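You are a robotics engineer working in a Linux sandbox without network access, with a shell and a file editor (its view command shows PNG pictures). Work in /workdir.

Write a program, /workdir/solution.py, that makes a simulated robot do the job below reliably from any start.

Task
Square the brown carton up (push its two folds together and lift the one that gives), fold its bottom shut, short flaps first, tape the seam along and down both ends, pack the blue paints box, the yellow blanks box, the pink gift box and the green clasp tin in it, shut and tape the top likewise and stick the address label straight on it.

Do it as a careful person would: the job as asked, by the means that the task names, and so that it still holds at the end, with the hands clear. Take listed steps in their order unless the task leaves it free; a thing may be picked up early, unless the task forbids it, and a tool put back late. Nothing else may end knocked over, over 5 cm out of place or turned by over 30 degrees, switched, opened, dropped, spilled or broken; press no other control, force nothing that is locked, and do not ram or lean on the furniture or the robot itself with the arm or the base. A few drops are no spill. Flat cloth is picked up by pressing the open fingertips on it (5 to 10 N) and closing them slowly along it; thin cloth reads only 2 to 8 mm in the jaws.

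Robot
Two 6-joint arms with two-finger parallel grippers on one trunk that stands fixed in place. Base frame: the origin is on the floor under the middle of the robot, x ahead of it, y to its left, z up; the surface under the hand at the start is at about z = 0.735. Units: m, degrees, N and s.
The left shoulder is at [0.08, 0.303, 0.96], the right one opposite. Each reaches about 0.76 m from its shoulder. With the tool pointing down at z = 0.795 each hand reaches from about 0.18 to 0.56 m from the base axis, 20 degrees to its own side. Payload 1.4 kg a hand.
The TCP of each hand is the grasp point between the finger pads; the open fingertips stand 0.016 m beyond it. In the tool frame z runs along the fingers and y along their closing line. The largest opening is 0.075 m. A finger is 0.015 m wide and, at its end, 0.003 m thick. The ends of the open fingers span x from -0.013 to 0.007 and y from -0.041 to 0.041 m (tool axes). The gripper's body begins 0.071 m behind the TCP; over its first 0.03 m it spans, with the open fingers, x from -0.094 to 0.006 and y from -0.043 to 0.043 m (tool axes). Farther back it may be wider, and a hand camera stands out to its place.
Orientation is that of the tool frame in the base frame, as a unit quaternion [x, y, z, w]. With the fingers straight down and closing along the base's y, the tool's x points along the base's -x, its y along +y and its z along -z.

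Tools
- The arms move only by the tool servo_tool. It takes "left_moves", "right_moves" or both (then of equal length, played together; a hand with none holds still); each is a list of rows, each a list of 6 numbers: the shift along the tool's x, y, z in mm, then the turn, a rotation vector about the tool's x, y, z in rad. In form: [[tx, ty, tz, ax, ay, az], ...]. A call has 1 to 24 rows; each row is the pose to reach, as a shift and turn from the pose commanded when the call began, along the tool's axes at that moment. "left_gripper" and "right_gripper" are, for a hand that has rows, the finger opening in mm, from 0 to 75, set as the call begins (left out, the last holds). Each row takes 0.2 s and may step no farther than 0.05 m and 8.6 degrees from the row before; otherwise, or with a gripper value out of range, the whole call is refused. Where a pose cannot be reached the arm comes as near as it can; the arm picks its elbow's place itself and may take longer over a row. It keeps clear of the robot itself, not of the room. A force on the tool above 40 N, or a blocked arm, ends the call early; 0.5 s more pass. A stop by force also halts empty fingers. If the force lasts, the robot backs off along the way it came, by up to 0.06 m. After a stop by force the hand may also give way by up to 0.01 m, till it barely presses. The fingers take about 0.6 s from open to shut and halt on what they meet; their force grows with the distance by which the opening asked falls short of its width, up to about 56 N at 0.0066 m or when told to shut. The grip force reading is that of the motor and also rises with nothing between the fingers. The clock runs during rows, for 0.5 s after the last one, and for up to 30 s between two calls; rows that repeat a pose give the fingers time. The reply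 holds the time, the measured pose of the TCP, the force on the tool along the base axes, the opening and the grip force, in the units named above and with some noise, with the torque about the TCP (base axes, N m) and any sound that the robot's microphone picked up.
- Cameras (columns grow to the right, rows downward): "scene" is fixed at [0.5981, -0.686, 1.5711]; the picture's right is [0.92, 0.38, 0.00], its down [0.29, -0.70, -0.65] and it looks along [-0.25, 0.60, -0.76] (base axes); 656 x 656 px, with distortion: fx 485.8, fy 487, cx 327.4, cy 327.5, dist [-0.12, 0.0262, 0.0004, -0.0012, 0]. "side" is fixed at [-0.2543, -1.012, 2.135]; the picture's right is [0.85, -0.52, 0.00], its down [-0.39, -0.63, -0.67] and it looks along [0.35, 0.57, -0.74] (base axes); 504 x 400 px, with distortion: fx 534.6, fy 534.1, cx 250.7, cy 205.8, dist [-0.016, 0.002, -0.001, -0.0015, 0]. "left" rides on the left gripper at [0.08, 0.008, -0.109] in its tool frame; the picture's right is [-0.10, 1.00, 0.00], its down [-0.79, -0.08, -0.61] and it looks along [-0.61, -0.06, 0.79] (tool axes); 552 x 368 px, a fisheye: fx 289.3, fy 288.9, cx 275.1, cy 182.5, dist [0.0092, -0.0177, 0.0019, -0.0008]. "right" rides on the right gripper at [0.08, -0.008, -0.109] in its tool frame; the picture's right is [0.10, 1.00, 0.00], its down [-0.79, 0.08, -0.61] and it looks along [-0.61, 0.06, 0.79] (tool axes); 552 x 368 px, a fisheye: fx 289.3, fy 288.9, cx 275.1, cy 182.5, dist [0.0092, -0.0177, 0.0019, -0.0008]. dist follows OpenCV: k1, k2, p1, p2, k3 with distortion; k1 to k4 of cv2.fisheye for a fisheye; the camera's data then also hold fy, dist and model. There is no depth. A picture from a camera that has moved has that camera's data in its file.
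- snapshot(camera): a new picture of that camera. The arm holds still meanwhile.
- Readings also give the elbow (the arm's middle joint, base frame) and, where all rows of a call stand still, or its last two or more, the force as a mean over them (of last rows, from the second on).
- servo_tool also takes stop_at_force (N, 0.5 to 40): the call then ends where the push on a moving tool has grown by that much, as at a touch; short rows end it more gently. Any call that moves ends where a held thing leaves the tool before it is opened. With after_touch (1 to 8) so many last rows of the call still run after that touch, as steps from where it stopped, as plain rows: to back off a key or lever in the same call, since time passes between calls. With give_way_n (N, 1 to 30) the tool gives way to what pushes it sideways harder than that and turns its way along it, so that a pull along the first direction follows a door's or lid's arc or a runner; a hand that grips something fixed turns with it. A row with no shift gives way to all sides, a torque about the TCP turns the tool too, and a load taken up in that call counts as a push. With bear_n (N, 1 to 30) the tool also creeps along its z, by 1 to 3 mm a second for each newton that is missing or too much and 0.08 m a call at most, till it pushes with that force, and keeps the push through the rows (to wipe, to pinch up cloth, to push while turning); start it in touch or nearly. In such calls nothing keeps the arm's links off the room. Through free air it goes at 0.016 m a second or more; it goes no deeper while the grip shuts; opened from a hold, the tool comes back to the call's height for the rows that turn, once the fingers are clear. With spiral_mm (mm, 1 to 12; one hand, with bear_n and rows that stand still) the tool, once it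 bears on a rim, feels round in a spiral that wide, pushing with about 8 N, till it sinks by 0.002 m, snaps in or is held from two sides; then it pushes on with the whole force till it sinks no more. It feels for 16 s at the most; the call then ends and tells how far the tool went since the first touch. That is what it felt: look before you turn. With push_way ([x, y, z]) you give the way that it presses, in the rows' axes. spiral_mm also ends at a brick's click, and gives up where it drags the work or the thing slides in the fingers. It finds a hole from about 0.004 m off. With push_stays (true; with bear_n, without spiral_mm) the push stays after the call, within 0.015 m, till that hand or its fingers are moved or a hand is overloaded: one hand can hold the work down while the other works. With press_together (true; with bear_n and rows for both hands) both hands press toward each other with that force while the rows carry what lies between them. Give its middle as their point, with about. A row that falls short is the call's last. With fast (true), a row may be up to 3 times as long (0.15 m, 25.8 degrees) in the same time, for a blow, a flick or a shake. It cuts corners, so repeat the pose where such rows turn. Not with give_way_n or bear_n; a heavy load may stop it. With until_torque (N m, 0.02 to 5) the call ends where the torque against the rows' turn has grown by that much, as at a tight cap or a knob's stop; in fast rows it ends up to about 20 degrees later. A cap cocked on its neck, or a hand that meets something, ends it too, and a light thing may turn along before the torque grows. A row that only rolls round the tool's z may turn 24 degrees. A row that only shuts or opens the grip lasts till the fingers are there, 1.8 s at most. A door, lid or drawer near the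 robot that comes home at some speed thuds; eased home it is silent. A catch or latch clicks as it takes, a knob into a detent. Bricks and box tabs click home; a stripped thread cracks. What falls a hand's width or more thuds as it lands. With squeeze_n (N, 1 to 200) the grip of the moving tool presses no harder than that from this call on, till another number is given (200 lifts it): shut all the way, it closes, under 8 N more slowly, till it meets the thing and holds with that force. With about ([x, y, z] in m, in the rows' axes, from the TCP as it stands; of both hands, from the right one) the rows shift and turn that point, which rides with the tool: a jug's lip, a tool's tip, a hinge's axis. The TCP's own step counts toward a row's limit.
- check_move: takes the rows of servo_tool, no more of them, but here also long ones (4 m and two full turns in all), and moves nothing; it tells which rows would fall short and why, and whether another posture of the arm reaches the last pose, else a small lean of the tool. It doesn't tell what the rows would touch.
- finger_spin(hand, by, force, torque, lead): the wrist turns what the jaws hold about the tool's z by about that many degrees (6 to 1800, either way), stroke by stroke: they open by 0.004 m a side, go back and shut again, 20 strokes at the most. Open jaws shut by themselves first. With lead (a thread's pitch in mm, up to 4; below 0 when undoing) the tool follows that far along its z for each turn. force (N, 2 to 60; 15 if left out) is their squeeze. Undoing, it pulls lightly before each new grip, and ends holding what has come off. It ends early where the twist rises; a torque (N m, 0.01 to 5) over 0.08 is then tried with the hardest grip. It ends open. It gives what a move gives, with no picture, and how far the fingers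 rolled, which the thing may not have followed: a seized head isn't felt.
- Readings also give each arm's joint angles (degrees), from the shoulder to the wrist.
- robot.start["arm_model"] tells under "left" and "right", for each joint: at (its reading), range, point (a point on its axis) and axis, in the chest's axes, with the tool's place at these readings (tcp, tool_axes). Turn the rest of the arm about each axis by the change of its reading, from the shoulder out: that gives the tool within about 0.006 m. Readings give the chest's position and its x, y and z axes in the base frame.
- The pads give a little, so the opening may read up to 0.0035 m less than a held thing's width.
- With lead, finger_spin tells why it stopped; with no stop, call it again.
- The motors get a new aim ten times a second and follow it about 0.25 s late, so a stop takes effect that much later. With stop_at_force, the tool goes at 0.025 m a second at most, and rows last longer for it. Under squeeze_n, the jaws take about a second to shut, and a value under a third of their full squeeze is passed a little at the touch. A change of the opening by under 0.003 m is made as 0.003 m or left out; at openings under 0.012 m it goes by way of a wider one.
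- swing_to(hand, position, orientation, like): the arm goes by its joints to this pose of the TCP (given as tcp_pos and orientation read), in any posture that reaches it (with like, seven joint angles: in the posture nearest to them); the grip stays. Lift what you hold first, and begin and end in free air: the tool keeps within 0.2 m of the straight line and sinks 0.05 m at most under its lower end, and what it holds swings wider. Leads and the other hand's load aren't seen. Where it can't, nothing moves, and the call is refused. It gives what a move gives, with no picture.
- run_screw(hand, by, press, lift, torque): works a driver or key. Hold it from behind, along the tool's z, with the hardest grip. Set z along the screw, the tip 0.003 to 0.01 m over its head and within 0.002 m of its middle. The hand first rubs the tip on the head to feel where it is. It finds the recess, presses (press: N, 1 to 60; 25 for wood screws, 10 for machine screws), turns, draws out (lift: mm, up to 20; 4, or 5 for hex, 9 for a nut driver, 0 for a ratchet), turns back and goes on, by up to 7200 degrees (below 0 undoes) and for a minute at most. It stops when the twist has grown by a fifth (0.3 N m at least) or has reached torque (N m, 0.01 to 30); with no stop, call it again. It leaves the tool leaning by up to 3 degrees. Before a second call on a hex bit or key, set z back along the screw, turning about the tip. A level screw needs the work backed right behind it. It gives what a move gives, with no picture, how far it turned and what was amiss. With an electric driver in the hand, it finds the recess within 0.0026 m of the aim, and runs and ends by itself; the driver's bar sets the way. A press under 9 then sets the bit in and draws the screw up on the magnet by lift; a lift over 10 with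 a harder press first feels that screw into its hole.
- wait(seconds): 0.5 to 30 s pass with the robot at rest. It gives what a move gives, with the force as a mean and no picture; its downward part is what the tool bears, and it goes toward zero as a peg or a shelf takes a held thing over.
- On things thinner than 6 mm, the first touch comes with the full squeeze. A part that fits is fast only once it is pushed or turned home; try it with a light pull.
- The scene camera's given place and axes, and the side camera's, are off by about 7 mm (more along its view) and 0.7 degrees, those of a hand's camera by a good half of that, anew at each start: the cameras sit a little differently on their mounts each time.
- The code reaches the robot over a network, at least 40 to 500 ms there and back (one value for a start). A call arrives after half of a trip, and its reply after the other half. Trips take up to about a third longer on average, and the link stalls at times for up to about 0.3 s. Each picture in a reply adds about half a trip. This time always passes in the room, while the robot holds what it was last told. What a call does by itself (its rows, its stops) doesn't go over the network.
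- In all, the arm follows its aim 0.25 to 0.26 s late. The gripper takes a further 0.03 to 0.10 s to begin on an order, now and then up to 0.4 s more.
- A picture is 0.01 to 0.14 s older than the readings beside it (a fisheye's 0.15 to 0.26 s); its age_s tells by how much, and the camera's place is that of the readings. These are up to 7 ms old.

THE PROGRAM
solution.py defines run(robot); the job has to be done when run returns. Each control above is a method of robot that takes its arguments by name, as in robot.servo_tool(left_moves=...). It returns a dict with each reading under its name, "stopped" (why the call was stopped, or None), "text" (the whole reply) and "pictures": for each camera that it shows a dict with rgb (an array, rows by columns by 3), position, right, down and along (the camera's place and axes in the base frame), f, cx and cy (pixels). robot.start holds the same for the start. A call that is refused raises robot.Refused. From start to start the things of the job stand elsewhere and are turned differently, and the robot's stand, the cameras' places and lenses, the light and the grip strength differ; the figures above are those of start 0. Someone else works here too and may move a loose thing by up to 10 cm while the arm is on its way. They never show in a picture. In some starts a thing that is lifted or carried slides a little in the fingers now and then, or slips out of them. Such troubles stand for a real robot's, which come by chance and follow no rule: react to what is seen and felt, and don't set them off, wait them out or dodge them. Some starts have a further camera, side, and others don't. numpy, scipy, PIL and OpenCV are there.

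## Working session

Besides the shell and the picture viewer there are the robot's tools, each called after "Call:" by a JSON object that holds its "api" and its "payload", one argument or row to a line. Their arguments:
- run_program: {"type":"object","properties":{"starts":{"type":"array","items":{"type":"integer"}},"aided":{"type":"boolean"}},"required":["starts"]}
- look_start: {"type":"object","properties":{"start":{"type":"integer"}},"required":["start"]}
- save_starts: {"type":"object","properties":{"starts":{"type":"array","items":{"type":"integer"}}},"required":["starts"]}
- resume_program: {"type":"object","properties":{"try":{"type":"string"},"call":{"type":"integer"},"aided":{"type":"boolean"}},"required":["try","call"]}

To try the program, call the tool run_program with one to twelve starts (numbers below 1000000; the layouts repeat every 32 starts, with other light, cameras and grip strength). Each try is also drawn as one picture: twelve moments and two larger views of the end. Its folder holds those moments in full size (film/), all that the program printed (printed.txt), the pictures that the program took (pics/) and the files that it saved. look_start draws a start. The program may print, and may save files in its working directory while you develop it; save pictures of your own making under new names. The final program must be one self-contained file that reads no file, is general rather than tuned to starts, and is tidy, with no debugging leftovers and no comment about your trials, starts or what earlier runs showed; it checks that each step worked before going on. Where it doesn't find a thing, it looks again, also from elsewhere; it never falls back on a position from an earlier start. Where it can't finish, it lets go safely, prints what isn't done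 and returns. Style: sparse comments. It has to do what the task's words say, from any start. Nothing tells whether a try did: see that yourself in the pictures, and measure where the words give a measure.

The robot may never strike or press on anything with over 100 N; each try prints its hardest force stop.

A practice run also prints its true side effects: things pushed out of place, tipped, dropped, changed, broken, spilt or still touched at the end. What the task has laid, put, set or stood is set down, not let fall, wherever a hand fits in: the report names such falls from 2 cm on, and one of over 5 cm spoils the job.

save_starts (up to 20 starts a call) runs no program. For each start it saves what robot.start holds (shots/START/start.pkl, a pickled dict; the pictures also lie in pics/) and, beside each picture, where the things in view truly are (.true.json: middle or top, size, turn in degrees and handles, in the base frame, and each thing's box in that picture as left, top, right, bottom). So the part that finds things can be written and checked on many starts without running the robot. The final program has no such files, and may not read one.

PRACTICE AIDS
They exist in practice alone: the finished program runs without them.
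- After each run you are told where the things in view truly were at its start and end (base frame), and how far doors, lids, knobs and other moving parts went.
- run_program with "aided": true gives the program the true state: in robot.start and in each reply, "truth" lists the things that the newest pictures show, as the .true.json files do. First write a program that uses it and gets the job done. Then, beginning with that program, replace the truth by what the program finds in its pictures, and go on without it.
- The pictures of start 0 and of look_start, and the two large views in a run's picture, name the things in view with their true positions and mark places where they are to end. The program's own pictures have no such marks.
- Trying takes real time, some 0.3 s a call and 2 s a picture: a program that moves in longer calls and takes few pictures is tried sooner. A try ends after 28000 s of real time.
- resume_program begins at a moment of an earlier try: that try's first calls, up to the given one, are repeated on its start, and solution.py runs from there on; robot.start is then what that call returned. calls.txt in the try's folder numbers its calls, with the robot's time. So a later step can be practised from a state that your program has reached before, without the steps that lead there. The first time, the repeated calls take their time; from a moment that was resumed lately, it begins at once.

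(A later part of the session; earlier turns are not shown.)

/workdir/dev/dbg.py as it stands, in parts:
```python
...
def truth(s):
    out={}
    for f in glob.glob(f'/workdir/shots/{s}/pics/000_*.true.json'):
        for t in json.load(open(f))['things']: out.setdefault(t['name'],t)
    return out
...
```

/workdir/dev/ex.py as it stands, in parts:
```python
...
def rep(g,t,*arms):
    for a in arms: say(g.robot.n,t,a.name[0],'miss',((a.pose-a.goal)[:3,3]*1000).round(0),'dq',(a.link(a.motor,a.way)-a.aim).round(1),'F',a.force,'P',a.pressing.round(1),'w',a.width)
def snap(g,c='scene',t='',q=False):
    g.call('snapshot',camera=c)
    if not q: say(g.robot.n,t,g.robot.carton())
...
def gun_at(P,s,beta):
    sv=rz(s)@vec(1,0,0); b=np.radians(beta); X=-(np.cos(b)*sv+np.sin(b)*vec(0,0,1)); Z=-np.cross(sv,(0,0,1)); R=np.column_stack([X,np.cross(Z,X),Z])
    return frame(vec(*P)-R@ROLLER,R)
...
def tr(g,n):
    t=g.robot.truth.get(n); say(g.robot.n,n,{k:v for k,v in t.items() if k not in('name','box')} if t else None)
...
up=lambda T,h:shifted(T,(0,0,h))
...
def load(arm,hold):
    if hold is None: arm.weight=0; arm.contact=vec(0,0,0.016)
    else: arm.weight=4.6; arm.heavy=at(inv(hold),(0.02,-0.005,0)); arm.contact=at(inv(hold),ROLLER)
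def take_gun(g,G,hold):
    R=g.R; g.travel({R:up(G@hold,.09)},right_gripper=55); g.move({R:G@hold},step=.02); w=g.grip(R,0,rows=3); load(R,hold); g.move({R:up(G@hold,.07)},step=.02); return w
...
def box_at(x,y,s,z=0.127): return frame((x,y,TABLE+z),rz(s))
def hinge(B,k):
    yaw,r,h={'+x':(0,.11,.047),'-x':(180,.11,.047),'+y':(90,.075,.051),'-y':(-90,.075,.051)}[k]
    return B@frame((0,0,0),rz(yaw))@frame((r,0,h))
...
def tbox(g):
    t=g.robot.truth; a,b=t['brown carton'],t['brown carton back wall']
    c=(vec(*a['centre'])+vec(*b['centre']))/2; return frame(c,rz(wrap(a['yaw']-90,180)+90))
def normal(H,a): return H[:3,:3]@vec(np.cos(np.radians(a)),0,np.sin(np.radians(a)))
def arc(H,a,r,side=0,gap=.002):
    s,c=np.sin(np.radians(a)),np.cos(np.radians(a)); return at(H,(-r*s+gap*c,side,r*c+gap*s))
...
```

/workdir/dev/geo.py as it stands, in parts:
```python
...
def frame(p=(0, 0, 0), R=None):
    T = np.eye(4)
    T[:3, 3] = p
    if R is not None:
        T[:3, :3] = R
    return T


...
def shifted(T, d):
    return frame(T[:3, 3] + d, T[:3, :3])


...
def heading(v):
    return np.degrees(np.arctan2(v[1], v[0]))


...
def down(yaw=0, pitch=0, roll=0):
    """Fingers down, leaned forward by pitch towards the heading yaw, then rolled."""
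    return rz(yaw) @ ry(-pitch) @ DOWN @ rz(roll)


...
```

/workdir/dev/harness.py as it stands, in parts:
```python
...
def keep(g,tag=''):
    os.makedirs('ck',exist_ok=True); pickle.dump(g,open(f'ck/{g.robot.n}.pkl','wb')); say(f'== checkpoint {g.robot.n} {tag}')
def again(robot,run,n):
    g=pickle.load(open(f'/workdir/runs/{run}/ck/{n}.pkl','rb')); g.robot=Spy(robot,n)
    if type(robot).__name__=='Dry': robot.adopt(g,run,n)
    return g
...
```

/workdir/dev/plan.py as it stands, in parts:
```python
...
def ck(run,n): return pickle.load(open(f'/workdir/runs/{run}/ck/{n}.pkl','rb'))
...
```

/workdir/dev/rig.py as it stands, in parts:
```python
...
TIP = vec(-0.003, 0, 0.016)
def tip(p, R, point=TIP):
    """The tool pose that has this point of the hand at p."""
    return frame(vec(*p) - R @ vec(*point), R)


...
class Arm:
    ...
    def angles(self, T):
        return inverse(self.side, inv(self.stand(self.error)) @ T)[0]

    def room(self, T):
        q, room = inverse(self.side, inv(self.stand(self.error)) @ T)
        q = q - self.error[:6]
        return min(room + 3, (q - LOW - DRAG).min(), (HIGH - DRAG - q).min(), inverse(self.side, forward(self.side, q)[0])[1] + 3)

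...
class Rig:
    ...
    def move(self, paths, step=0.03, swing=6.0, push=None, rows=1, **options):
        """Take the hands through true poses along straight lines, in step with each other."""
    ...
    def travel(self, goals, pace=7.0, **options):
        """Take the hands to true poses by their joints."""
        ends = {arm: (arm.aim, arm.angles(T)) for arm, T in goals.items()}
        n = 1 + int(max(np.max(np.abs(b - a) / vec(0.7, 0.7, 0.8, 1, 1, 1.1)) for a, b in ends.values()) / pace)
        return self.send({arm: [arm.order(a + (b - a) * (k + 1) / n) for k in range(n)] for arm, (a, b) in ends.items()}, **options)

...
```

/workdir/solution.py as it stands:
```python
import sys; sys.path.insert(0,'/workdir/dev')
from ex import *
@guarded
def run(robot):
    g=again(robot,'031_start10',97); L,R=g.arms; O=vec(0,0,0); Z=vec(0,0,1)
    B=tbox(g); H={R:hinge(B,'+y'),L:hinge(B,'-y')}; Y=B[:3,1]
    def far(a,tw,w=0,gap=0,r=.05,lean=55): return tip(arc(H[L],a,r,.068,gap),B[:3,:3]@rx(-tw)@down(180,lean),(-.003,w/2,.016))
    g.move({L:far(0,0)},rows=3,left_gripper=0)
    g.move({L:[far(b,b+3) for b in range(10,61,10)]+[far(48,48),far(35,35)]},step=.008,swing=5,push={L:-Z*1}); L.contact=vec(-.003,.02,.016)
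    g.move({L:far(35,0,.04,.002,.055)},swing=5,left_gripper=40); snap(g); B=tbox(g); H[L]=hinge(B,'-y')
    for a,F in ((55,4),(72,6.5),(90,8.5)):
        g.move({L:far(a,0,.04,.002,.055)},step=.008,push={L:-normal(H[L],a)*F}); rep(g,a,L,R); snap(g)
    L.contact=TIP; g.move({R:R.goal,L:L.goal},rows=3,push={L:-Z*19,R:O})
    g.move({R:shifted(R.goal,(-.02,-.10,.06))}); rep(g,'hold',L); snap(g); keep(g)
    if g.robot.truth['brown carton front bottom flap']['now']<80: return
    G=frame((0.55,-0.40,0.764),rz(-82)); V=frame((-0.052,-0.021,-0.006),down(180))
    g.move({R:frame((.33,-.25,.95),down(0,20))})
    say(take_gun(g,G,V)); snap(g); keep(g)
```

```bash
cd /workdir; cat dev/kin.py dev/plan.py dev/see0.py dev/dbg.py; cat tools/dry.py tools/log.sh tools/last.sh tools/mont.py; ls runs
```

```text
from geo import *

UPPER, FORE, CRANK, NECK = 0.264, 0.2522, 13.76, 0.074
WRIST = vec(-0.044, 0, -0.1664)
LOW, HIGH = vec(-140, -86, 4, -86, -86, -116), vec(140, 116, 173, 86, 86, 116)


def forward(side, q):
    """Tool pose and the six joint axes (point, direction) for the angles heading, shoulder, elbow, pitch, yaw, roll."""
    base = vec(0.06, 0.3 * side, 0.96)
    H = rz(q[0])
    n = H[:, 1]
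    shoulder = base + 0.02 * H[:, 0]
    elbow = shoulder + UPPER * (H @ ry(q[1]))[:, 2]
    knuckle = elbow + FORE * (H @ ry(q[1] + q[2] - CRANK))[:, 2]
    N = H @ ry(q[1] + q[2] + q[3])
    wrist = knuckle + NECK * N[:, 2]
    R = N @ rx(-q[4]) @ rz(q[5])
    points = np.array([base, shoulder, elbow, knuckle, wrist, wrist])
    axes = np.array([(0, 0, 1), n, n, n, -N[:, 0], R[:, 2]])
    return frame(wrist - R @ WRIST, R), points, axes


def inverse(side, T):
    """Joint angles for a tool pose and how many degrees they stay off their ends (negative: out of reach)."""
    w = at(T, WRIST) - vec(0.06, 0.3 * side, 0.96)
    h = heading(w)
    H = rz(h)
    R, w = H.T @ T[:3, :3], H.T @ w
    pitch = np.degrees(np.arctan2(R[0, 2], R[2, 2])) % 360
    pitch -= 360 * (pitch > 300)
    yaw = np.degrees(np.arcsin(np.clip(R[1, 2], -1, 1)))
    roll = np.degrees(np.arctan2(R[1, 0], R[1, 1]))
    a, b = w[0] - 0.02 - NECK * np.sin(np.radians(pitch)), w[2] - NECK * np.cos(np.radians(pitch))
    c = (a * a + b * b - UPPER ** 2 - FORE ** 2) / (2 * UPPER * FORE)
    bend = np.arccos(np.clip(c, -1, 1))
    shoulder = np.degrees(np.arctan2(a, b) - np.arctan2(FORE * np.sin(bend), UPPER + FORE * np.cos(bend)))
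    elbow = np.degrees(bend) + CRANK
    q = vec(h, shoulder, elbow, pitch - shoulder - elbow, yaw, roll)
    room = min((q - LOW).min(), (HIGH - q).min(), (0.96 - c) * 150)
    return q, room


def joints_of(side, read):
    return vec(-side * read[0], read[1], read[3], read[4], side * (read[5] - 90), -side * read[6])


def jacobian(side, q, point=None):
    T, P, A = forward(side, q)
    return np.hstack([np.cross(A, (T[:3, 3] if point is None else point) - P), A]).T
"""offline helpers: hand point model, carton panels, clearance, drawing"""
from ex import *
def hand_points(w=0.0):
    P=[]
    for s in (-1,1):
        for t in np.linspace(0,1,14):
            z=.016-t*.087; x0=-.013-t*.081; x1=.007
            for x in np.linspace(x0,x1,2+int((x1-x0)/.008)):
                P+=[(x,s*(w/2),z),(x,s*min(w/2+.003+t*.025,max(.043,w/2+.003)),z)]
    for x in np.linspace(-.094,.006,9):
        for y in np.linspace(-.05,.05,9):
            for z in (-.071,-.086,-.101): P.append((x,y,z))
    for z in np.linspace(-.1,-.2,9):
        for a in np.radians(np.arange(0,360,30)): P.append((-.044+.036*np.cos(a),.036*np.sin(a),z))
    for t in np.linspace(0,1,8): P.append((t*.08,0,-.135+t*.026))
    for d in np.array([(i,j,k) for i in (-1,1) for j in (-1,1) for k in (-1,1)])*.014: P.append(vec(.085,0,-.115)+d)
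    return np.array(P)
def arm_points(arm,T,w=0.0):
    q=arm.angles(T); _,J,A=forward(arm.side,q); out=[at(T,hand_points(w))]
    for a,b,r in ((J[2],J[3],.03),(J[3],J[4],.035)):
        u=unit(b-a); n=A[1]; m=np.cross(u,n)
        for t in np.linspace(0,1,10):
            out.append([a+(b-a)*t+r*(np.cos(k)*n+np.sin(k)*m) for k in np.arange(8)*np.pi/4])
    return np.vstack(out)
def boxdist(P,T,half):
    d=np.abs(at(inv(T),P))-half
    return np.linalg.norm(np.maximum(d,0),axis=1)+np.minimum(d.max(1),0)
def panels(B,up=(0,0,0,0),low=(0,0,0,0)):
    """B: centre of the box, x long, z up. flap angles inward for +x,-x,+y,-y"""
    o={}
    for k,(yaw,r,wd,h) in enumerate(((0,.11,.15,.047),(180,.11,.15,.047),(90,.075,.22,.051),(-90,.075,.22,.051))):
        W=B@frame((0,0,0),rz(yaw))@frame((r,0,0)); n='+x -x +y -y'.split()[k]
        o['wall'+n]=(W,vec(.00175,wd/2,h))
        o['up'+n]=(W@frame((0,0,h),ry(-up[k]))@frame((0,0,.038)),vec(.00175,wd/2-.003,.038))
        o['low'+n]=(W@frame((0,0,-h),ry(low[k]))@frame((0,0,-.038)),vec(.00175,wd/2-.003,.038))
    return o
def near(P,o,lim=.02):
    d={k:boxdist(P,*v).min() for k,v in o.items()}; d['table']=P[:,2].min()-TABLE
    return {k:int(round(v*1000)) for k,v in d.items() if v<lim}
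def ck(run,n): return pickle.load(open(f'/workdir/runs/{run}/ck/{n}.pkl','rb'))
def sweep(arm,Ts,o,w=0.0,joint=False,lim=.02):
    """print worst room and clearance along a list of poses"""
    for i,(A,B) in enumerate(zip(Ts,Ts[1:])):
        if joint:
            qa,qb=arm.angles(A),arm.angles(B); S=[arm.stand(arm.error)@forward(arm.side,qa+(qb-qa)*s)[0] for s in np.linspace(0,1,15)]
        else: S=[blend(A,B,s) for s in np.linspace(0,1,12)]
        worst={}
        for T in S:
            for k,v in near(arm_points(arm,T,w),o,lim).items(): worst[k]=min(worst.get(k,99),v)
        print(arm.name[0],i,'room',round(min(arm.room(T) for T in S)),'q',arm.angles(B).round(0),worst)
from geo import *
from scipy.optimize import least_squares, minimize
TABLE=0.735
def sample(img,uv):
    m=np.asarray(uv,np.float32).reshape(-1,1,2)
    out=np.concatenate([cv2.remap(img,m[i:i+30000],None,cv2.INTER_LINEAR,borderMode=cv2.BORDER_REPLICATE) for i in range(0,len(m),30000)])
    return out.reshape(uv.shape[:-1]+img.shape[2:])
def prepare(v):
    c=cv2.GaussianBlur(v.rgb.astype(np.float32),(0,0),0.7)+4
    L=np.log(c); ab=np.dstack([L[...,0]-L[...,1],L[...,1]-L[...,2]]); g=c.mean(2)
    gx,gy=np.meshgrid(np.linspace(.25,.75,40),np.linspace(-.6,.65,80))
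    uv=v.pixel(np.dstack([gx,gy,np.full_like(gx,TABLE)]).reshape(-1,3)); uv=uv[inside(v,uv)]
    s,l=sample(ab,uv),sample(g,uv); k=(l>80)&(np.abs(s-0.04).max(1)<0.16)
    s,l=s[k],l[k]; m=np.median(s,0)
    for r in (.08,.05,.04): k=np.abs(s-m).max(1)<r; m=np.median(s[k],0)
    v.ab=(ab-m).astype(np.float32); v.grey=g/np.median(l[k])
    t=v.ab@vec(.2,.31).astype(np.float32)/0.1361; off=np.abs(v.ab@vec(.31,-.2).astype(np.float32))/0.369
    v.card=(np.clip(t,0,1)*np.clip((1.9-t)/0.3,0,1)*np.clip((0.12-off)/0.05,0,1)*np.clip((v.grey-.25)/.15,0,1)).astype(np.float32)
    dark=((v.grey<0.45)&(t<0.6)).astype(np.uint8)
    v.dark=cv2.dilate(cv2.morphologyEx(dark,cv2.MORPH_OPEN,np.ones((7,7))),np.ones((7,7))).astype(np.float32)
    return v
def inside(v,uv,m=3): return (uv[...,0]>m)&(uv[...,0]<v.w-1-m)&(uv[...,1]>m)&(uv[...,1]<v.h-1-m)
def seg(a,b,inward,kind,gap=0.008,trim=0.004):
    a,b=vec(*a),vec(*b); L=np.linalg.norm(b-a); u=(b-a)/L
    s=np.linspace(trim,L-trim,max(2,int(L/gap)))
    return [(a+u*t,u,vec(*inward),kind) for t in s]
def pack(items): return [np.array(x) for x in zip(*items)]
def search(v,T,P,U,I,kind,reach):
    uv=v.pixel(P,T); t=v.pixel(P+U*1e-3,T)-uv; n=np.c_[t[:,1],-t[:,0]]/np.linalg.norm(t,axis=1,keepdims=True)
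    n*=np.where(((v.pixel(P+I*1e-3,T)-uv)*n).sum(1)>0,-1,1)[:,None]
    s=np.arange(-reach-2,reach+2.01,0.5); line=uv[:,None]+n[:,None]*s[None,:,None]
    c,g=sample(v.card,line),sample(v.grey,line)
    step=(c[:,:-8]*.5+c[:,2:-6]*.5-c[:,6:-2]*.5-c[:,8:]*.5)
    cg=c*g; step=0.5*step+0.5*(cg[:,2:-6]-cg[:,6:-2])/np.maximum(cg.max(1,keepdims=True),.4)
    dip=(np.minimum(g[:,:-8],g[:,8:])-g[:,4:-4])/np.maximum(g[:,:-8],.2)
    sc=np.where(kind[:,None]==0,step,dip*np.where(kind==1,2,8)[:,None]); s=s[4:-4]
    k=np.argmax(sc*(1-0.3*(s/reach)**2),1); i=np.arange(len(k)); k1=np.clip(k,1,len(s)-2)
    a,b,d=sc[i,k1-1],sc[i,k1],sc[i,k1+1]; off=np.clip(.5*(a-d)/np.minimum(a-2*b+d,-1e-6),-1,1)*.5
    hit=uv+n*(s[k1]+off)[:,None]
    ok=(k==k1)&(b>0.3)&inside(v,hit)&(sample(v.dark,hit)<0.1)
    return hit,n,ok
def flat_edges():
    z=lambda y:0.0128 if y<0.035 else 0.0128-(y-0.035)/0.15*0.0058
    P=lambda x,y:(x,y,z(y)); E=[]
    for s in (-1,1):
        E+=seg(P(s*.127,-.182),P(s*.127,.032),(-s,0,0),0)+seg(P(s*.123,.038),P(s*.123,.182),(-s,0,0),0)
        E+=seg(P(s*.051,-.182),P(s*.127,-.182),(0,1,0),0)+seg(P(s*.051,.182),P(s*.123,.182),(0,-1,0),0)
        E+=seg(P(s*.055,.035),P(s*.123,.035),(0,1,0),1,0.004)
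        E+=seg(P(s*.051,-.182),P(s*.051,.032),(1,0,0),2)+seg(P(s*.047,.038),P(s*.047,.182),(1,0,0),2)
    E+=seg(P(-.051,-.185),P(.051,-.185),(0,1,0),0)+seg(P(-.047,.185),P(.047,.185),(0,-1,0),0)
    return pack(E)
def coarse(v,C):
    gx,gy=np.meshgrid(np.linspace(-.16,.16,33),np.linspace(-.22,.22,45)); P=np.c_[gx.ravel(),gy.ravel(),np.full(gx.size,.01)]
    w=np.where((np.abs(P[:,0])<.125)&(np.abs(P[:,1])<.185),1.,-1.); P=at(C,P)
    img=(v.card*2-1)*(1-v.dark); x=np.zeros(3)
    for sig in (8,3):
        b=cv2.GaussianBlur(img,(0,0),sig)
        def cost(x):
            uv=v.pixel(P,v.T@twist(np.r_[0,0,0,x])); return -(sample(b,uv)*w*inside(v,uv)).sum()
        x=minimize(cost,x,method='Nelder-Mead',options=dict(initial_simplex=x+np.vstack([np.zeros(3),np.eye(3)*.04]),xatol=1e-3,fatol=.1)).x
    return np.r_[0,0,0,x]
def locate(v,C):
    P,U,I,K=flat_edges(); P=at(C,P); U=U@C[:3,:3].T; I=I@C[:3,:3].T
    x=coarse(v,C)
    for reach in (14,9,6,4,3,3):
        hit,n,ok=search(v,v.T@twist(x),P,U,I,K,reach)
        if reach>5: ok&=K<2
        f=lambda x:np.r_[((v.pixel(P[ok],v.T@twist(x))-hit[ok])*n[ok]).sum(1),x[:3]/0.03]
        r=least_squares(f,x,loss='soft_l1' if reach>5 else 'cauchy',f_scale=max(.6,reach/6)); x=r.x
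    return v.T@twist(x),hit[ok],np.median(np.abs(f(x))),P,r.jac
import json, glob, pickle, os, numpy as np, cv2
from geo import *
def load(png):
    d=json.load(open(png[:-4]+'.json')); d['rgb']=cv2.imread(png)[:,:,::-1]
    return View(d, png)
def start(s): return pickle.load(open(f'/workdir/shots/{s}/start.pkl','rb'))
def truth(s):
    out={}
    for f in glob.glob(f'/workdir/shots/{s}/pics/000_*.true.json'):
        for t in json.load(open(f))['things']: out.setdefault(t['name'],t)
    return out
def canvas(v,s=2): return cv2.resize(v.rgb[:,:,::-1],None,fx=s,fy=s,interpolation=cv2.INTER_CUBIC)
def line(im,v,pts,col=(0,255,0),s=2,closed=False,T=None):
    pts=np.array(pts,float)
    if closed: pts=np.vstack([pts,pts[:1]])
    P=np.vstack([np.linspace(a,b,12) for a,b in zip(pts[:-1],pts[1:])])
    uv=(v.pixel(P,T)+.5)*s-.5
    cv2.polylines(im,[np.round(np.clip(uv,-5000,5000)*16).astype(np.int32)],False,col,1,cv2.LINE_AA,4)
def dots(im,uv,col=(0,0,255),s=2,r=1):
    for p in np.reshape(uv,(-1,2)): cv2.circle(im,tuple(np.round(((np.clip(p,-3000,3000)+.5)*s-.5)*16).astype(int).tolist()),r*16,col,-1,cv2.LINE_AA,4)
def mont(ims,out,cols=3,scale=1):
    ims=[cv2.resize(i,None,fx=scale,fy=scale,interpolation=cv2.INTER_AREA) if scale!=1 else i for i in ims]
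    h=max(i.shape[0] for i in ims); w=max(i.shape[1] for i in ims); rows=(len(ims)+cols-1)//cols
    M=np.zeros((rows*h,min(cols,len(ims))*w,3),np.uint8)
    for k,im in enumerate(ims):
        r,c=divmod(k,cols); M[r*h:r*h+im.shape[0],c*w:c*w+im.shape[1]]=im if im.ndim==3 else im[...,None]
    cv2.imwrite(out,M)
def text(im,t,y=14): cv2.putText(im,t,(3,y),cv2.FONT_HERSHEY_SIMPLEX,0.5,(0,255,255),1,cv2.LINE_AA)
"""kinematic dry run of solution.py: only tells about reach and exceptions"""
import sys,os,glob,shutil; sys.path.insert(0,'/workdir/dev'); sys.path.insert(0,'/workdir')
from plan import *
os.makedirs('/tmp/dry',exist_ok=True); os.chdir('/tmp/dry')
class Dry:
    Refused=RuntimeError
    def __init__(s): s.start=pickle.load(open('/workdir/shots/10/start.pkl','rb')); s.rows=0
    def adopt(s,g,run,n):
        s.g=g; s.truth=[]
        for f in sorted(glob.glob(f'/workdir/runs/{run}/snaps/*_scene.pkl')):
            if int(os.path.basename(f)[:4])<=n: s.pic,s.truth=pickle.load(open(f,'rb'))
        g.robot._take({'truth':s.truth})
    def reply(s):
        r={'stopped':None,'text':'','truth':s.truth}
        for a in s.g.arms:
            q=inverse(a.side,a.sent)[0]-DRAG*a.way-a.sag(a.aim); T=forward(a.side,q)[0]; n=a.name
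            r.update({n+'_tcp_pos':T[:3,3],n+'_orientation':Rot.from_matrix(T[:3,:3]).as_quat(),n+'_joint angles':[-a.side*q[0],q[1],0,q[2],q[3],90+a.side*q[4],-a.side*q[5]],n+'_grip_width':0.02,n+'_ft_force':[0,0,0]})
        return r
    def servo_tool(s,**k): s.rows+=len(k.get('left_moves') or k['right_moves'])+3; return s.reply()
    def wait(s,**k): return s.reply()
    def snapshot(s,camera): return dict(s.reply(),pictures={camera:s.start['pictures'][camera]})
import solution; d=Dry(); solution.run(d); print('dry seconds',d.rows*.2)
#!/bin/bash
tools/last.sh "$@" | sed -E 's/ dq \[[^]]*\] F \[[^]]*\]//; s/ (rw|bwk)=[-0-9.]*//g; s/np.float64//g'
#!/bin/bash
# usage: last.sh [cols scale x0 y0 x1 y1]
cd /workdir; d=$(ls -d runs/* | sort -V | tail -1); echo $d; cat $d/log.txt | cut -c1-260 | tail -${TAIL:-60}
f=$(ls $d/snaps/*${CAM}.png 2>/dev/null | tail -${N:-12})
[ -n "$f" ] && python3 tools/mont.py v/a.png $f -c ${1:-4} -s ${2:-0.6} ${3:+-r $3 $4 $5 $6}
import sys, cv2, numpy as np
def montage(files, out, cols=4, scale=1.0, crop=None, labels=None):
    ims=[]
    for i,f in enumerate(files):
        im=cv2.imread(f) if isinstance(f,str) else f
        if im is None: continue
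        if crop: im=im[crop[1]:crop[3],crop[0]:crop[2]]
        im=cv2.resize(im,None,fx=scale,fy=scale,interpolation=cv2.INTER_CUBIC if scale>1 else cv2.INTER_AREA)
        lab = labels[i] if labels else (f[-28:] if isinstance(f,str) else str(i))
        cv2.putText(im,lab,(3,12),cv2.FONT_HERSHEY_SIMPLEX,0.4,(0,255,255),1)
        ims.append(im)
    h=max(i.shape[0] for i in ims); w=max(i.shape[1] for i in ims)
    rows=(len(ims)+cols-1)//cols
    M=np.zeros((rows*h,cols*w,3),np.uint8)
    for k,im in enumerate(ims):
        r,c=divmod(k,cols); M[r*h:r*h+im.shape[0],c*w:c*w+im.shape[1]]=im
    cv2.imwrite(out,M)
if __name__=='__main__':
    import argparse
    a=argparse.ArgumentParser(); a.add_argument('out'); a.add_argument('files',nargs='+'); a.add_argument('-c',type=int,default=4); a.add_argument('-s',type=float,default=1.0); a.add_argument('-r',type=int,nargs=4,default=None)
    x=a.parse_args(); montage(x.files,x.out,x.c,x.s,x.r)
003_start10
004_start10
004_start13
004_start23
005_start10
006_start10
007_start10
008_start10
009_start10
010_start10
011_start10
012_start10
013_start10
014_start10
015_start10
016_start10
017_start10
018_start10
019_start10
020_start10
021_start10
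022_start10
023_start10
024_start10
025_start10
026_start10
027_start10
028_start10
029_start10
030_start10
031_start10
032_start10
033_start10
034_start10
035_start10
036_start10
```

View /workdir/start0/pics/000_scene.png

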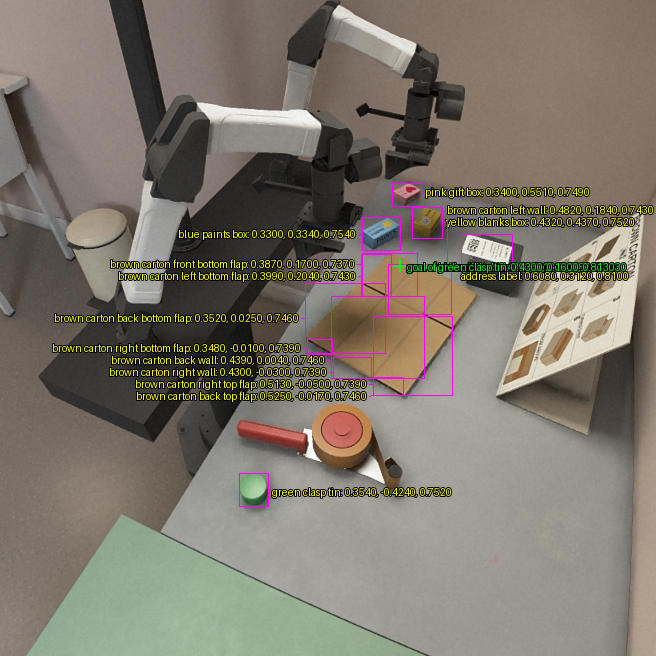

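```bash
cd /workdir; cat runs/014_start10/solution.py; echo ------; cat runs/016_start10/solution.py; python3 - <<'E'
import pickle,glob
f=sorted(glob.glob('/workdir/runs/036_start10/snaps/*scene.pkl'))[-1]
p,t=pickle.load(open(f,'rb'))
for x in t: print({k:v for k,v in x.items() if k!='box'})
E
```

```text
import sys; sys.path.insert(0,'/workdir/dev')
from ex import *
@guarded
def run(robot):
    g=again(robot,'011_start10',32); L,R=g.arms
    V=frame((-0.052,-0.021,-0.006),down(180))
    s=110; sv=rz(s)@vec(1,0,0); P=vec(0.47,-0.10,0.7595)
    def ro(t): say(g.robot.n,t,'roller',at(R.pose,R.contact),'F',R.force,'P',R.pressing.round(1),'M',g.robot.last['right_moment'])
    for b,F in ((50,15),(90,7),(90,15),(120,8),(142,8)):
        g.move({R:gun_at(P+(0,0,.02),s,b)@V},push={R:vec(0,0,0)}); g.move({R:gun_at(P,s,b)@V},step=.01); g.move({R:gun_at(P,s,b)@V},push={R:vec(0,0,-F)},rows=3); ro((b,F))
        g.move({R:gun_at(P+sv*.06,s,b)@V},step=.01); ro('moved')
        g.move({R:gun_at(P+sv*.06,s,b)@V},push={R:vec(0,0,0)},rows=2)
        g.move({R:gun_at(P+sv*.08+(0,0,.02),s,60)@V}); ro('lifted'); snap(g,q=1); keep(g)
        if np.linalg.norm(R.pressing)>2.5: break
------
import sys; sys.path.insert(0,'/workdir/dev')
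from ex import *
@guarded
def run(robot):
    g=again(robot,'011_start10',32); L,R=g.arms
    V=frame((-0.052,-0.021,-0.006),down(180))
    s=130; sv=rz(s)@vec(1,0,0)
    def ro(t): say(g.robot.n,t,'roller',at(R.pose,R.contact),'F',R.force,'P',R.pressing.round(1),'M',g.robot.last['right_moment'])
    g.move({R:gun_at((0.47,-0.1,0.79),110,60)@V},push={R:vec(0,0,0)})
    for b,F,P in ((115,7,(0.51,0)),(128,7,(0.51,0)),(142,7,(0.52,0.0))):
        P=vec(*P,0.7595)
        g.move({R:gun_at(P+(0,0,.02),s,b)@V},push={R:vec(0,0,0)}); g.move({R:gun_at(P,s,b)@V},step=.01); g.move({R:gun_at(P,s,b)@V},push={R:vec(0,0,-F)},rows=3); ro((b,F)); snap(g,'left',q=1)
        g.move({R:gun_at(P+sv*.05,s,b-15)@V},step=.01); ro('moved')
        g.move({R:gun_at(P+sv*.05,s,b-15)@V},push={R:vec(0,0,0)},rows=2)
        g.move({R:gun_at(P+sv*.07+(0,0,.02),s,80)@V}); ro('lifted'); snap(g,q=1); keep(g)
        if np.linalg.norm(R.pressing)>2.: break
{'name': 'brown carton', 'centre': [0.506, 0.039, 0.861], 'size': [0.22, 0.101, 0.004], 'yaw': 118.0, 'tilt': 90, 'foot_top_z': [0.811, 0.912]}
{'name': 'blue paints box', 'centre': [0.332, 0.482, 0.754], 'size': [0.095, 0.045, 0.038], 'yaw': -51.0, 'tilt': 0, 'foot_top_z': [0.735, 0.773]}
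{'name': 'brown carton inside', 'top': [0.438, 0.003, 0.906], 'size': [0.208, 0.138], 'yaw': 118.0}
{'name': 'yellow blanks box', 'centre': [0.291, 0.311, 0.752], 'size': [0.085, 0.05, 0.034], 'yaw': 64.0, 'tilt': 0, 'foot_top_z': [0.735, 0.769]}
{'name': 'pink gift box', 'centre': [0.424, 0.381, 0.749], 'size': [0.07, 0.05, 0.028], 'yaw': 3.0, 'tilt': 0, 'foot_top_z': [0.735, 0.763]}
{'name': 'green clasp tin', 'centre': [0.391, -0.422, 0.752], 'size': [0.047, 0.047, 0.034], 'yaw': -113.0, 'tilt': 0, 'foot_top_z': [0.735, 0.769]}
{'name': 'address label', 'centre': [0.558, 0.384, 0.81], 'size': [0.076, 0.114, 0.0], 'yaw': -90.0, 'tilt': 0, 'foot_top_z': [0.809, 0.811]}
{'name': 'brown carton right bottom flap', 'centre': [0.406, 0.066, 0.905], 'handles': [[0.441, 0.052, 0.902]], 'moves': 'turns', 'axis': [0.87, 0.49, 0.0], 'pivot': [0.387, 0.099, 0.908], 'now': 95.2, 'shut_open': [90.0, 0.0]}
{'name': 'brown carton front bottom flap', 'centre': [0.474, 0.021, 0.922], 'handles': [[0.465, -0.024, 0.93]], 'moves': 'turns', 'axis': [0.47, -0.88, 0.0], 'pivot': [0.506, 0.039, 0.912], 'now': 75.1, 'shut_open': [90.0, 0.0]}
{'name': 'brown carton back bottom flap', 'centre': [0.406, -0.02, 0.916], 'handles': [[0.416, 0.026, 0.919]], 'moves': 'turns', 'axis': [-0.47, 0.88, 0.0], 'pivot': [0.373, -0.038, 0.912], 'now': 83.9, 'shut_open': [90.0, 0.0]}
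{'name': 'brown carton right wall', 'centre': [0.387, 0.099, 0.861], 'moves': 'turns', 'axis': [0.0, 0.0, 1.0], 'pivot': [0.453, 0.135, 0.861], 'now': 91.6, 'shut_open': [90.0, 0.0]}
{'name': 'brown carton left bottom flap', 'centre': [0.473, -0.065, 0.905], 'handles': [[0.438, -0.051, 0.903]], 'moves': 'turns', 'axis': [-0.87, -0.49, 0.0], 'pivot': [0.492, -0.098, 0.908], 'now': 94.6, 'shut_open': [90.0, 0.0]}
{'name': 'brown carton back wall', 'centre': [0.373, -0.038, 0.861], 'moves': 'turns', 'axis': [0.0, 0.0, 1.0], 'pivot': [0.323, 0.06, 0.861], 'now': 88.4, 'shut_open': [90.0, 0.0]}
{'name': 'brown carton left wall', 'centre': [0.492, -0.098, 0.861], 'moves': 'turns', 'axis': [0.0, 0.0, 1.0], 'pivot': [0.426, -0.134, 0.861], 'now': 91.6, 'shut_open': [90.0, 0.0]}
{'name': 'brown carton right top flap', 'centre': [0.387, 0.099, 0.777], 'handles': [[0.387, 0.099, 0.747]], 'moves': 'turns', 'axis': [-0.87, -0.49, 0.0], 'pivot': [0.387, 0.099, 0.815], 'now': -0.0, 'shut_open': [90.0, 0.0]}
{'name': 'brown carton front top flap', 'centre': [0.505, 0.038, 0.773], 'handles': [[0.505, 0.038, 0.743]], 'moves': 'turns', 'axis': [-0.47, 0.88, 0.0], 'pivot': [0.506, 0.039, 0.811], 'now': 1.3, 'shut_open': [90.0, 0.0]}
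```

```bash
cd /workdir; cat > solution.py <<'E'
import sys; sys.path.insert(0,'/workdir/dev')
from ex import *
@guarded
def run(robot):
    g=again(robot,'036_start10',110); L,R=g.arms; O=vec(0,0,0); Z=vec(0,0,1)
    B=tbox(g); HL=hinge(B,'-y')
    def far(a,w,r,lean): return tip(arc(HL,a,r,.068,.002),B[:3,:3]@down(180,lean),(-.003,w/2,.016))
    L.contact=TIP
    for F,lean in ((6,50),(11,45),(15,40),(17,40)):
        g.move({L:far(90,.03,.06,lean)},rows=3,push={L:-Z*F},left_gripper=30); rep(g,F,L)
    snap(g); keep(g)
    if g.robot.truth['brown carton front bottom flap']['now']<84: return
    G=frame((0.55,-0.40,0.764),rz(-82)); V=frame((-0.052,-0.021,-0.006),down(180))
    g.move({R:frame((.33,-.25,.95),down(0,20))})
    say(take_gun(g,G,V)); snap(g); keep(g)
    B=tbox(g); s=heading(B[:3,0]); X=B[:3,0]
    P=lambda x,z: at(B,(x,0,z))
    g.travel({R:gun_at(P(-.19,.06),s,120)@V}); snap(g); keep(g)
E
python3 tools/dry.py; cat /tmp/dry/log.txt | cut -c1-200
python3 - <<'E'
import sys; sys.path.insert(0,'/workdir/dev')
from plan import *
g=ck('036_start10',110); R=g.R; B=box_at(.4395,.0005,118); V=frame((-0.052,-0.021,-0.006),down(180)); P=lambda x,z: at(B,(x,0,z))
for x,z,b in ((-.19,.06,120),(-.19,.0,120),(-.124,0,150),(-.124,0,135),(-.124,0,120),(-.124,.05,110),(-.11,.065,90),(-.11,.065,70),(0,.065,70),(.11,.065,70),(.11,.065,50),(.124,.05,30),(.124,.0,30),(.124,.0,55)):
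    T=gun_at(P(x,z),118,b)@V; print(x,z,b,round(R.room(T)),R.angles(T).round(0),T[:3,3].round(3))
E
```

```text
dry seconds 5.2
  [111] servo_tool None ['']
111 6 l miss [-22.  16. -32.] dq [0.  1.7 1.6 4.9 1.7 0. ] F [0. 0. 0.] P [ 0. -0. -0.] w 0.02
  [112] servo_tool None ['']
112 11 l miss [-40.  30. -51.] dq [0.  3.2 2.9 8.  2.8 0. ] F [0. 0. 0.] P [ 0. -0. -0.] w 0.02
  [113] servo_tool None ['']
113 15 l miss [-51.  39. -61.] dq [0.  4.3 3.8 9.6 3.4 0. ] F [0. 0. 0.] P [-0. -0.  0.] w 0.02
  [114] servo_tool None ['']
114 17 l miss [-59.  45. -67.] dq [ 0.   4.9  4.3 10.9  3.8  0. ] F [0. 0. 0.] P [-0. -0. -0.] w 0.02
115  C[0.506, 0.039, 0.861] y118 t90 bbfk=83.9 bwk=88.4 fbf=75.1 lbf=94.6 lw=91.6 rbf=95.2 rw=91.6
== checkpoint 115 
real time 0
-0.19 0.06 120 43 [-10.  15. 115. -39.  38.  30.] [ 0.591 -0.272  1.076]
-0.19 0.0 120 30 [-10.  22. 122. -52.  38.  30.] [ 0.591 -0.272  1.016]
-0.124 0 150 10 [-11.  40. 124. -72.  39.  60.] [ 0.589 -0.267  0.934]
-0.124 0 135 18 [ -7.  27. 128. -63.  35.  45.] [ 0.577 -0.245  0.979]
-0.124 0 120 27 [ -1.  15. 131. -55.  29.  30.] [ 0.56  -0.214  1.016]
-0.124 0.05 110 44 [  4.   3. 126. -38.  24.  21.] [ 0.547 -0.189  1.084]
-0.11 0.065 90 48 [ 20.  -6. 125. -28.   8.   1.] [ 0.51  -0.119  1.121]
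-0.11 0.065 70 48 [ 35.  -6. 125. -28.  -7. -19.] [ 0.478 -0.059  1.119]
0 0.065 70 54 [ 54.   1. 118. -28. -26. -18.] [0.426 0.038 1.119]
0.11 0.065 70 44 [ 68.  14. 103. -25. -40. -18.] [0.375 0.135 1.119]
0.11 0.065 50 36 [ 76.  27.  92. -28. -48. -38.] [0.345 0.191 1.094]
0.124 0.05 30 30 [ 82.  44.  80. -33. -54. -58.] [0.315 0.248 1.034]
0.124 0.0 30 30 [ 82.  49.  84. -41. -54. -58.] [0.315 0.248 0.984]
0.124 0.0 55 36 [ 76.  30. 100. -39. -48. -33.] [0.345 0.19  1.038]
```

Call:
{"api": "resume_program", "payload": {
  "try": "036_start10",
  "call": 110,
  "aided": true
}}

```text
start 10: the program ran to its end; ended at 153 s after 5 calls; force stops 0; side effects: order front bottom is still touched; order back bottom is still touched; picture: runs/037_start10/film.png
truly, at the start (base frame, m): brown carton middle [0.423, 0.124, 0.737], turned -90.0 degrees; blue paints box middle [0.332, 0.482, 0.754], turned -51.0 degrees; brown carton inside top [0.378, 0.124, 0.813], turned -90.0 degrees; yellow blanks box middle [0.291, 0.311, 0.752], turned 64.0 degrees; pink gift box middle [0.424, 0.381, 0.749], turned 3.0 degrees; green clasp tin middle [0.391, -0.422, 0.752], turned -113.0 degrees; address label middle [0.558, 0.384, 0.81], turned -90.0 degrees; brown carton back bottom flap middle [0.334, -0.026, 0.746], turned to 0.0 degrees (shut 90.0, open 0.0); brown carton back wall middle [0.423, -0.026, 0.746], turned to 178.0 degrees (shut 90.0, open 0.0); brown carton right wall middle [0.423, -0.061, 0.739], turned to 2.0 degrees (shut 90.0, open 0.0); brown carton front bottom flap middle [0.334, 0.124, 0.737], turned to 0.0 degrees (shut 90.0, open 0.0); brown carton left bottom flap middle [0.338, 0.159, 0.743], turned to 0.0 degrees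 (shut 90.0, open 0.0); brown carton back top flap middle [0.512, -0.026, 0.746], turned to 0.0 degrees (shut 90.0, open 0.0); brown carton left wall middle [0.423, 0.159, 0.743], turned to 2.0 degrees (shut 90.0, open 0.0); red tape gun middle [0.446, -0.252, 0.764], turned 2.0 degrees; brown carton front top flap middle [0.512, 0.124, 0.737], turned to 0.0 degrees (shut 90.0, open 0.0)
truly, at the end (base frame, m): brown carton middle [0.498, 0.05, 0.861], turned 120.0 degrees; blue paints box middle [0.332, 0.482, 0.754], turned -51.0 degrees; brown carton inside top [0.431, 0.012, 0.906], turned 120.0 degrees; yellow blanks box middle [0.291, 0.311, 0.752], turned 64.0 degrees; pink gift box middle [0.424, 0.381, 0.749], turned 3.0 degrees; green clasp tin middle [0.391, -0.422, 0.752], turned -113.0 degrees; address label middle [0.558, 0.384, 0.81], turned -90.0 degrees; brown carton right bottom flap middle [0.397, 0.074, 0.905], turned to 95.2 degrees (shut 90.0, open 0.0); brown carton front bottom flap middle [0.465, 0.031, 0.919], turned to 79.3 degrees (shut 90.0, open 0.0); brown carton back bottom flap middle [0.399, -0.013, 0.924], turned to 71.6 degrees (shut 90.0, open 0.0); brown carton right wall middle [0.377, 0.106, 0.861], turned to 92.0 degrees (shut 90.0, open 0.0); brown carton back wall middle [0.367, -0.031, 0.861], turned to 88.0 degrees (shut 90.0, open 0.0); brown carton left bottom flap middle [0.468, -0.055, 0.905], turned to 94.5 degrees (shut 90.0, open 0.0); brown carton left wall middle [0.488, -0.088, 0.861], turned to 92.0 degrees (shut 90.0, open 0.0); brown carton right top flap middle [0.377, 0.106, 0.776], turned to -0.0 degrees (shut 90.0, open 0.0); brown carton front top flap middle [0.497, 0.05, 0.773], turned to 0.8 degrees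 (shut 90.0, open 0.0)
truly, parts that move: brown carton back bottom flap turns from 90 (shut) to 0 (open) degrees: 0 at the start, 0 to 90.6 on the way, 71.6 at the end; brown carton back wall turns from 90 (shut) to 0 (open) degrees: 178 at the start, 88 to 178 on the way, 88 at the end; brown carton right wall turns from 90 (shut) to 0 (open) degrees: 2 at the start, 2 to 92 on the way, 92 at the end; brown carton front bottom flap turns from 90 (shut) to 0 (open) degrees: 0 at the start, 0 to 90.5 on the way, 79.3 at the end; brown carton left bottom flap turns from 90 (shut) to 0 (open) degrees: 0 at the start, 0 to 95.4 on the way, 94.5 at the end; brown carton back top flap turns from 90 (shut) to 0 (open) degrees: 0 at the start, -0.2 to 2.7 on the way, 1.3 at the end; brown carton left wall turns from 90 (shut) to 0 (open) degrees: 2 at the start, 2 to 92 on the way, 92 at the end; brown carton front top flap turns from 90 (shut) to 0 (open) degrees: 0 at the start, -0.4 to 1.3 on the way, 0.8 at the end
```

```bash
cd /workdir; CAM=scene tools/log.sh 3 0.8 100 60 600 600
```

```text
runs/037_start10
111 6 l miss [14. -2. 14.] P [-1.6  1.1 -5.9] w 0.0299
112 11 l miss [15. -2. 12.] P [ -0.6  -0.4 -12.1] w 0.0302
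113 15 l miss [15. -1.  6.] P [ -1.2   0.5 -14.5] w 0.0304
114 17 l miss [13. -0.  3.] P [ -1.4   0.9 -15.5] w 0.0304
115  C[0.498, 0.05, 0.861] y120 t90 bbfk=71.6 fbf=79.3 lbf=94.5 lw=92 rbf=95.2
== checkpoint 115 
real time 7
```

```bash
cd /workdir; python3 tools/mont.py v/a.png runs/036_start10/snaps/0107_scene.png runs/036_start10/snaps/0110_scene.png runs/037_start10/snaps/0115_scene.png -c 3 -s 1.6 -r 200 150 480 430; ls runs/036_start10/snaps; cat runs/036_start10/log.txt
```

```text
0101_scene.pkl
0101_scene.png
0103_scene.pkl
0103_scene.png
0105_scene.pkl
0105_scene.png
0107_scene.pkl
0107_scene.png
0110_scene.pkl
0110_scene.png
101  C[0.509, 0.036, 0.861] y116 t90 bbfk=90.5 bwk=88.3 fbf=30.6 lbf=94.9 lw=91.7 rbf=95.2 rw=91.7
102 55 l miss [11.  5.  2.] dq [ 0.6  0.1  0.1 -2.   2.1 -0.4] F [8.1 1.2 1.9] P [-4.4 -1.6 -2.8] w 0.04
102 55 r miss [-0.  5.  6.] dq [ 0.1  0.3 -2.1  2.3  0.7  0.8] F [-3.8  0.  15.9] P [  3.    1.6 -14.1] w 0.0695
103  C[0.504, 0.038, 0.861] y118 t90 bbfk=90.5 btfk=2.6 bwk=88.3 fbf=43.4 lbf=94.9 lw=91.7 rbf=95.2 rw=91.7
104 72 l miss [11.  5.  7.] dq [ 0.6 -0.7  0.3 -2.2  2.  -0.8] F [4.7 2.3 7.8] P [-2.5 -2.6 -7.3] w 0.0398
104 72 r miss [-0.  5.  6.] dq [ 0.1  0.3 -2.1  2.4  0.7  0.8] F [-3.6 -0.2 13.3] P [  3.1   1.7 -14.2] w 0.0697
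105  C[0.504, 0.038, 0.861] y118 t90 bbfk=90.5 btfk=2.7 bwk=88.3 fbf=60.9 lbf=94.9 lw=91.7 rbf=95.2 rw=91.7
106 90 l miss [ 9. -1.  4.] dq [ 0.1  0.3 -0.3 -2.2  1.2 -1.8] F [ 1.3  1.3 11.4] P [-2.2  0.9 -7.4] w 0.0394
106 90 r miss [-0.  5.  5.] dq [ 0.1  0.4 -2.1  2.4  0.7  0.8] F [-2.6  0.7 14.2] P [  2.9   1.5 -13.9] w 0.0697
107  C[0.504, 0.038, 0.861] y118 t90 bbfk=90.5 btfk=2.7 bwk=88.3 fbf=90.5 lbf=95.4 lw=91.6 rbf=95.2 rw=91.7
  [108] servo_tool stopped in row 3 (left hand): the arm was blocked (hand on something outside); the commanded pose is now the measured one []
109 hold l miss [ 6. -3.  6.] dq [ 0.   0.  -0.1 -2.  -0.1  0. ] F [-0.7  0.5  4. ] P [-1.2  1.1 -0.2] w 0.0396
110  C[0.506, 0.039, 0.861] y118 t90 bbfk=83.9 bwk=88.4 fbf=75.1 lbf=94.6 lw=91.6 rbf=95.2 rw=91.6
== checkpoint 110 
real time 24
```

View /workdir/v/a.png

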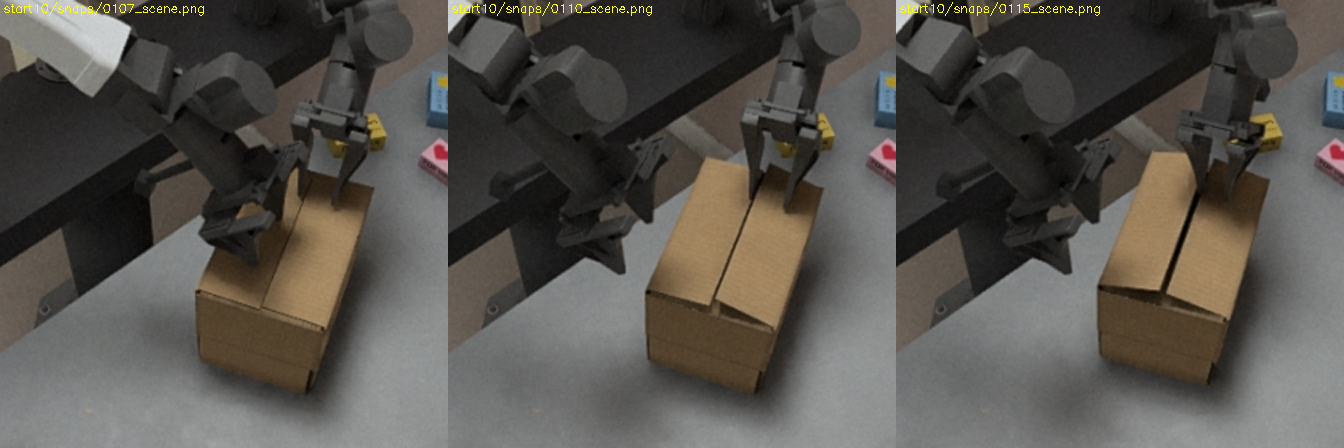

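```bash
cd /workdir; cat > solution.py <<'E'
import sys; sys.path.insert(0,'/workdir/dev')
from ex import *
@guarded
def run(robot):
    g=again(robot,'031_start10',97); L,R=g.arms; O=vec(0,0,0); Z=vec(0,0,1)
    B=tbox(g); H={R:hinge(B,'+y'),L:hinge(B,'-y')}; Y=B[:3,1]
    def far(a,tw,w=0,gap=0,r=.05,lean=55): return tip(arc(H[L],a,r,.068,gap),B[:3,:3]@rx(-tw)@down(180,lean),(-.003,w/2,.016))
    g.move({L:far(0,0)},rows=3,left_gripper=0)
    g.move({L:[far(b,b+3) for b in range(10,61,10)]+[far(48,48),far(35,35)]},step=.008,swing=5,push={L:-Z*1}); L.contact=vec(-.003,.025,.016)
    g.move({L:far(35,0,.05,.002,.057)},swing=5,left_gripper=50); snap(g); B=tbox(g); H[L]=hinge(B,'-y')
    for a,F in ((55,4),(72,6.5),(90,8.5)):
        g.move({L:far(a,0,.05,.002,.06)},step=.008,push={L:-normal(H[L],a)*F}); rep(g,a,L,R); snap(g)
    L.contact=TIP; B=tbox(g); say('L in box',at(inv(B),at(L.pose,TIP)))
    hold=lambda lean:tip(at(B,(.07,0,.053)),B[:3,:3]@down(180,lean))
    g.move({L:hold(55)},rows=3,push={L:-Z*12})
    g.move({R:R.goal,L:hold(52)},rows=3,push={L:-Z*16,R:-Z*6})
    g.move({R:R.goal,L:hold(50)},rows=3,push={L:-Z*19,R:O})
    g.move({R:shifted(R.goal,(-.02,-.10,.06))}); rep(g,'hold',L); snap(g); keep(g); say('L in box',at(inv(tbox(g)),at(L.pose,TIP)))
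    if g.robot.truth['brown carton front bottom flap']['now']<84: return
    G=frame((0.55,-0.40,0.764),rz(-82)); V=frame((-0.052,-0.021,-0.006),down(180))
    g.move({R:frame((.33,-.25,.95),down(0,20))})
    say(take_gun(g,G,V)); snap(g); keep(g)
    B=tbox(g); s=heading(B[:3,0]); X=B[:3,0]
    P=lambda x,z: at(B,(x,0,z))
    g.move({R:up(R.goal,.1)})
    g.travel({R:gun_at(P(-.19,.06),s,120)@V}); snap(g); keep(g); tr(g,'red tape gun')
E
python3 tools/dry.py; tail -3 /tmp/dry/log.txt | cut -c1-200
```

```text
dry seconds 16.6
== checkpoint 112 
L in box [ 0.154  0.047 -0.039]
real time 0
```

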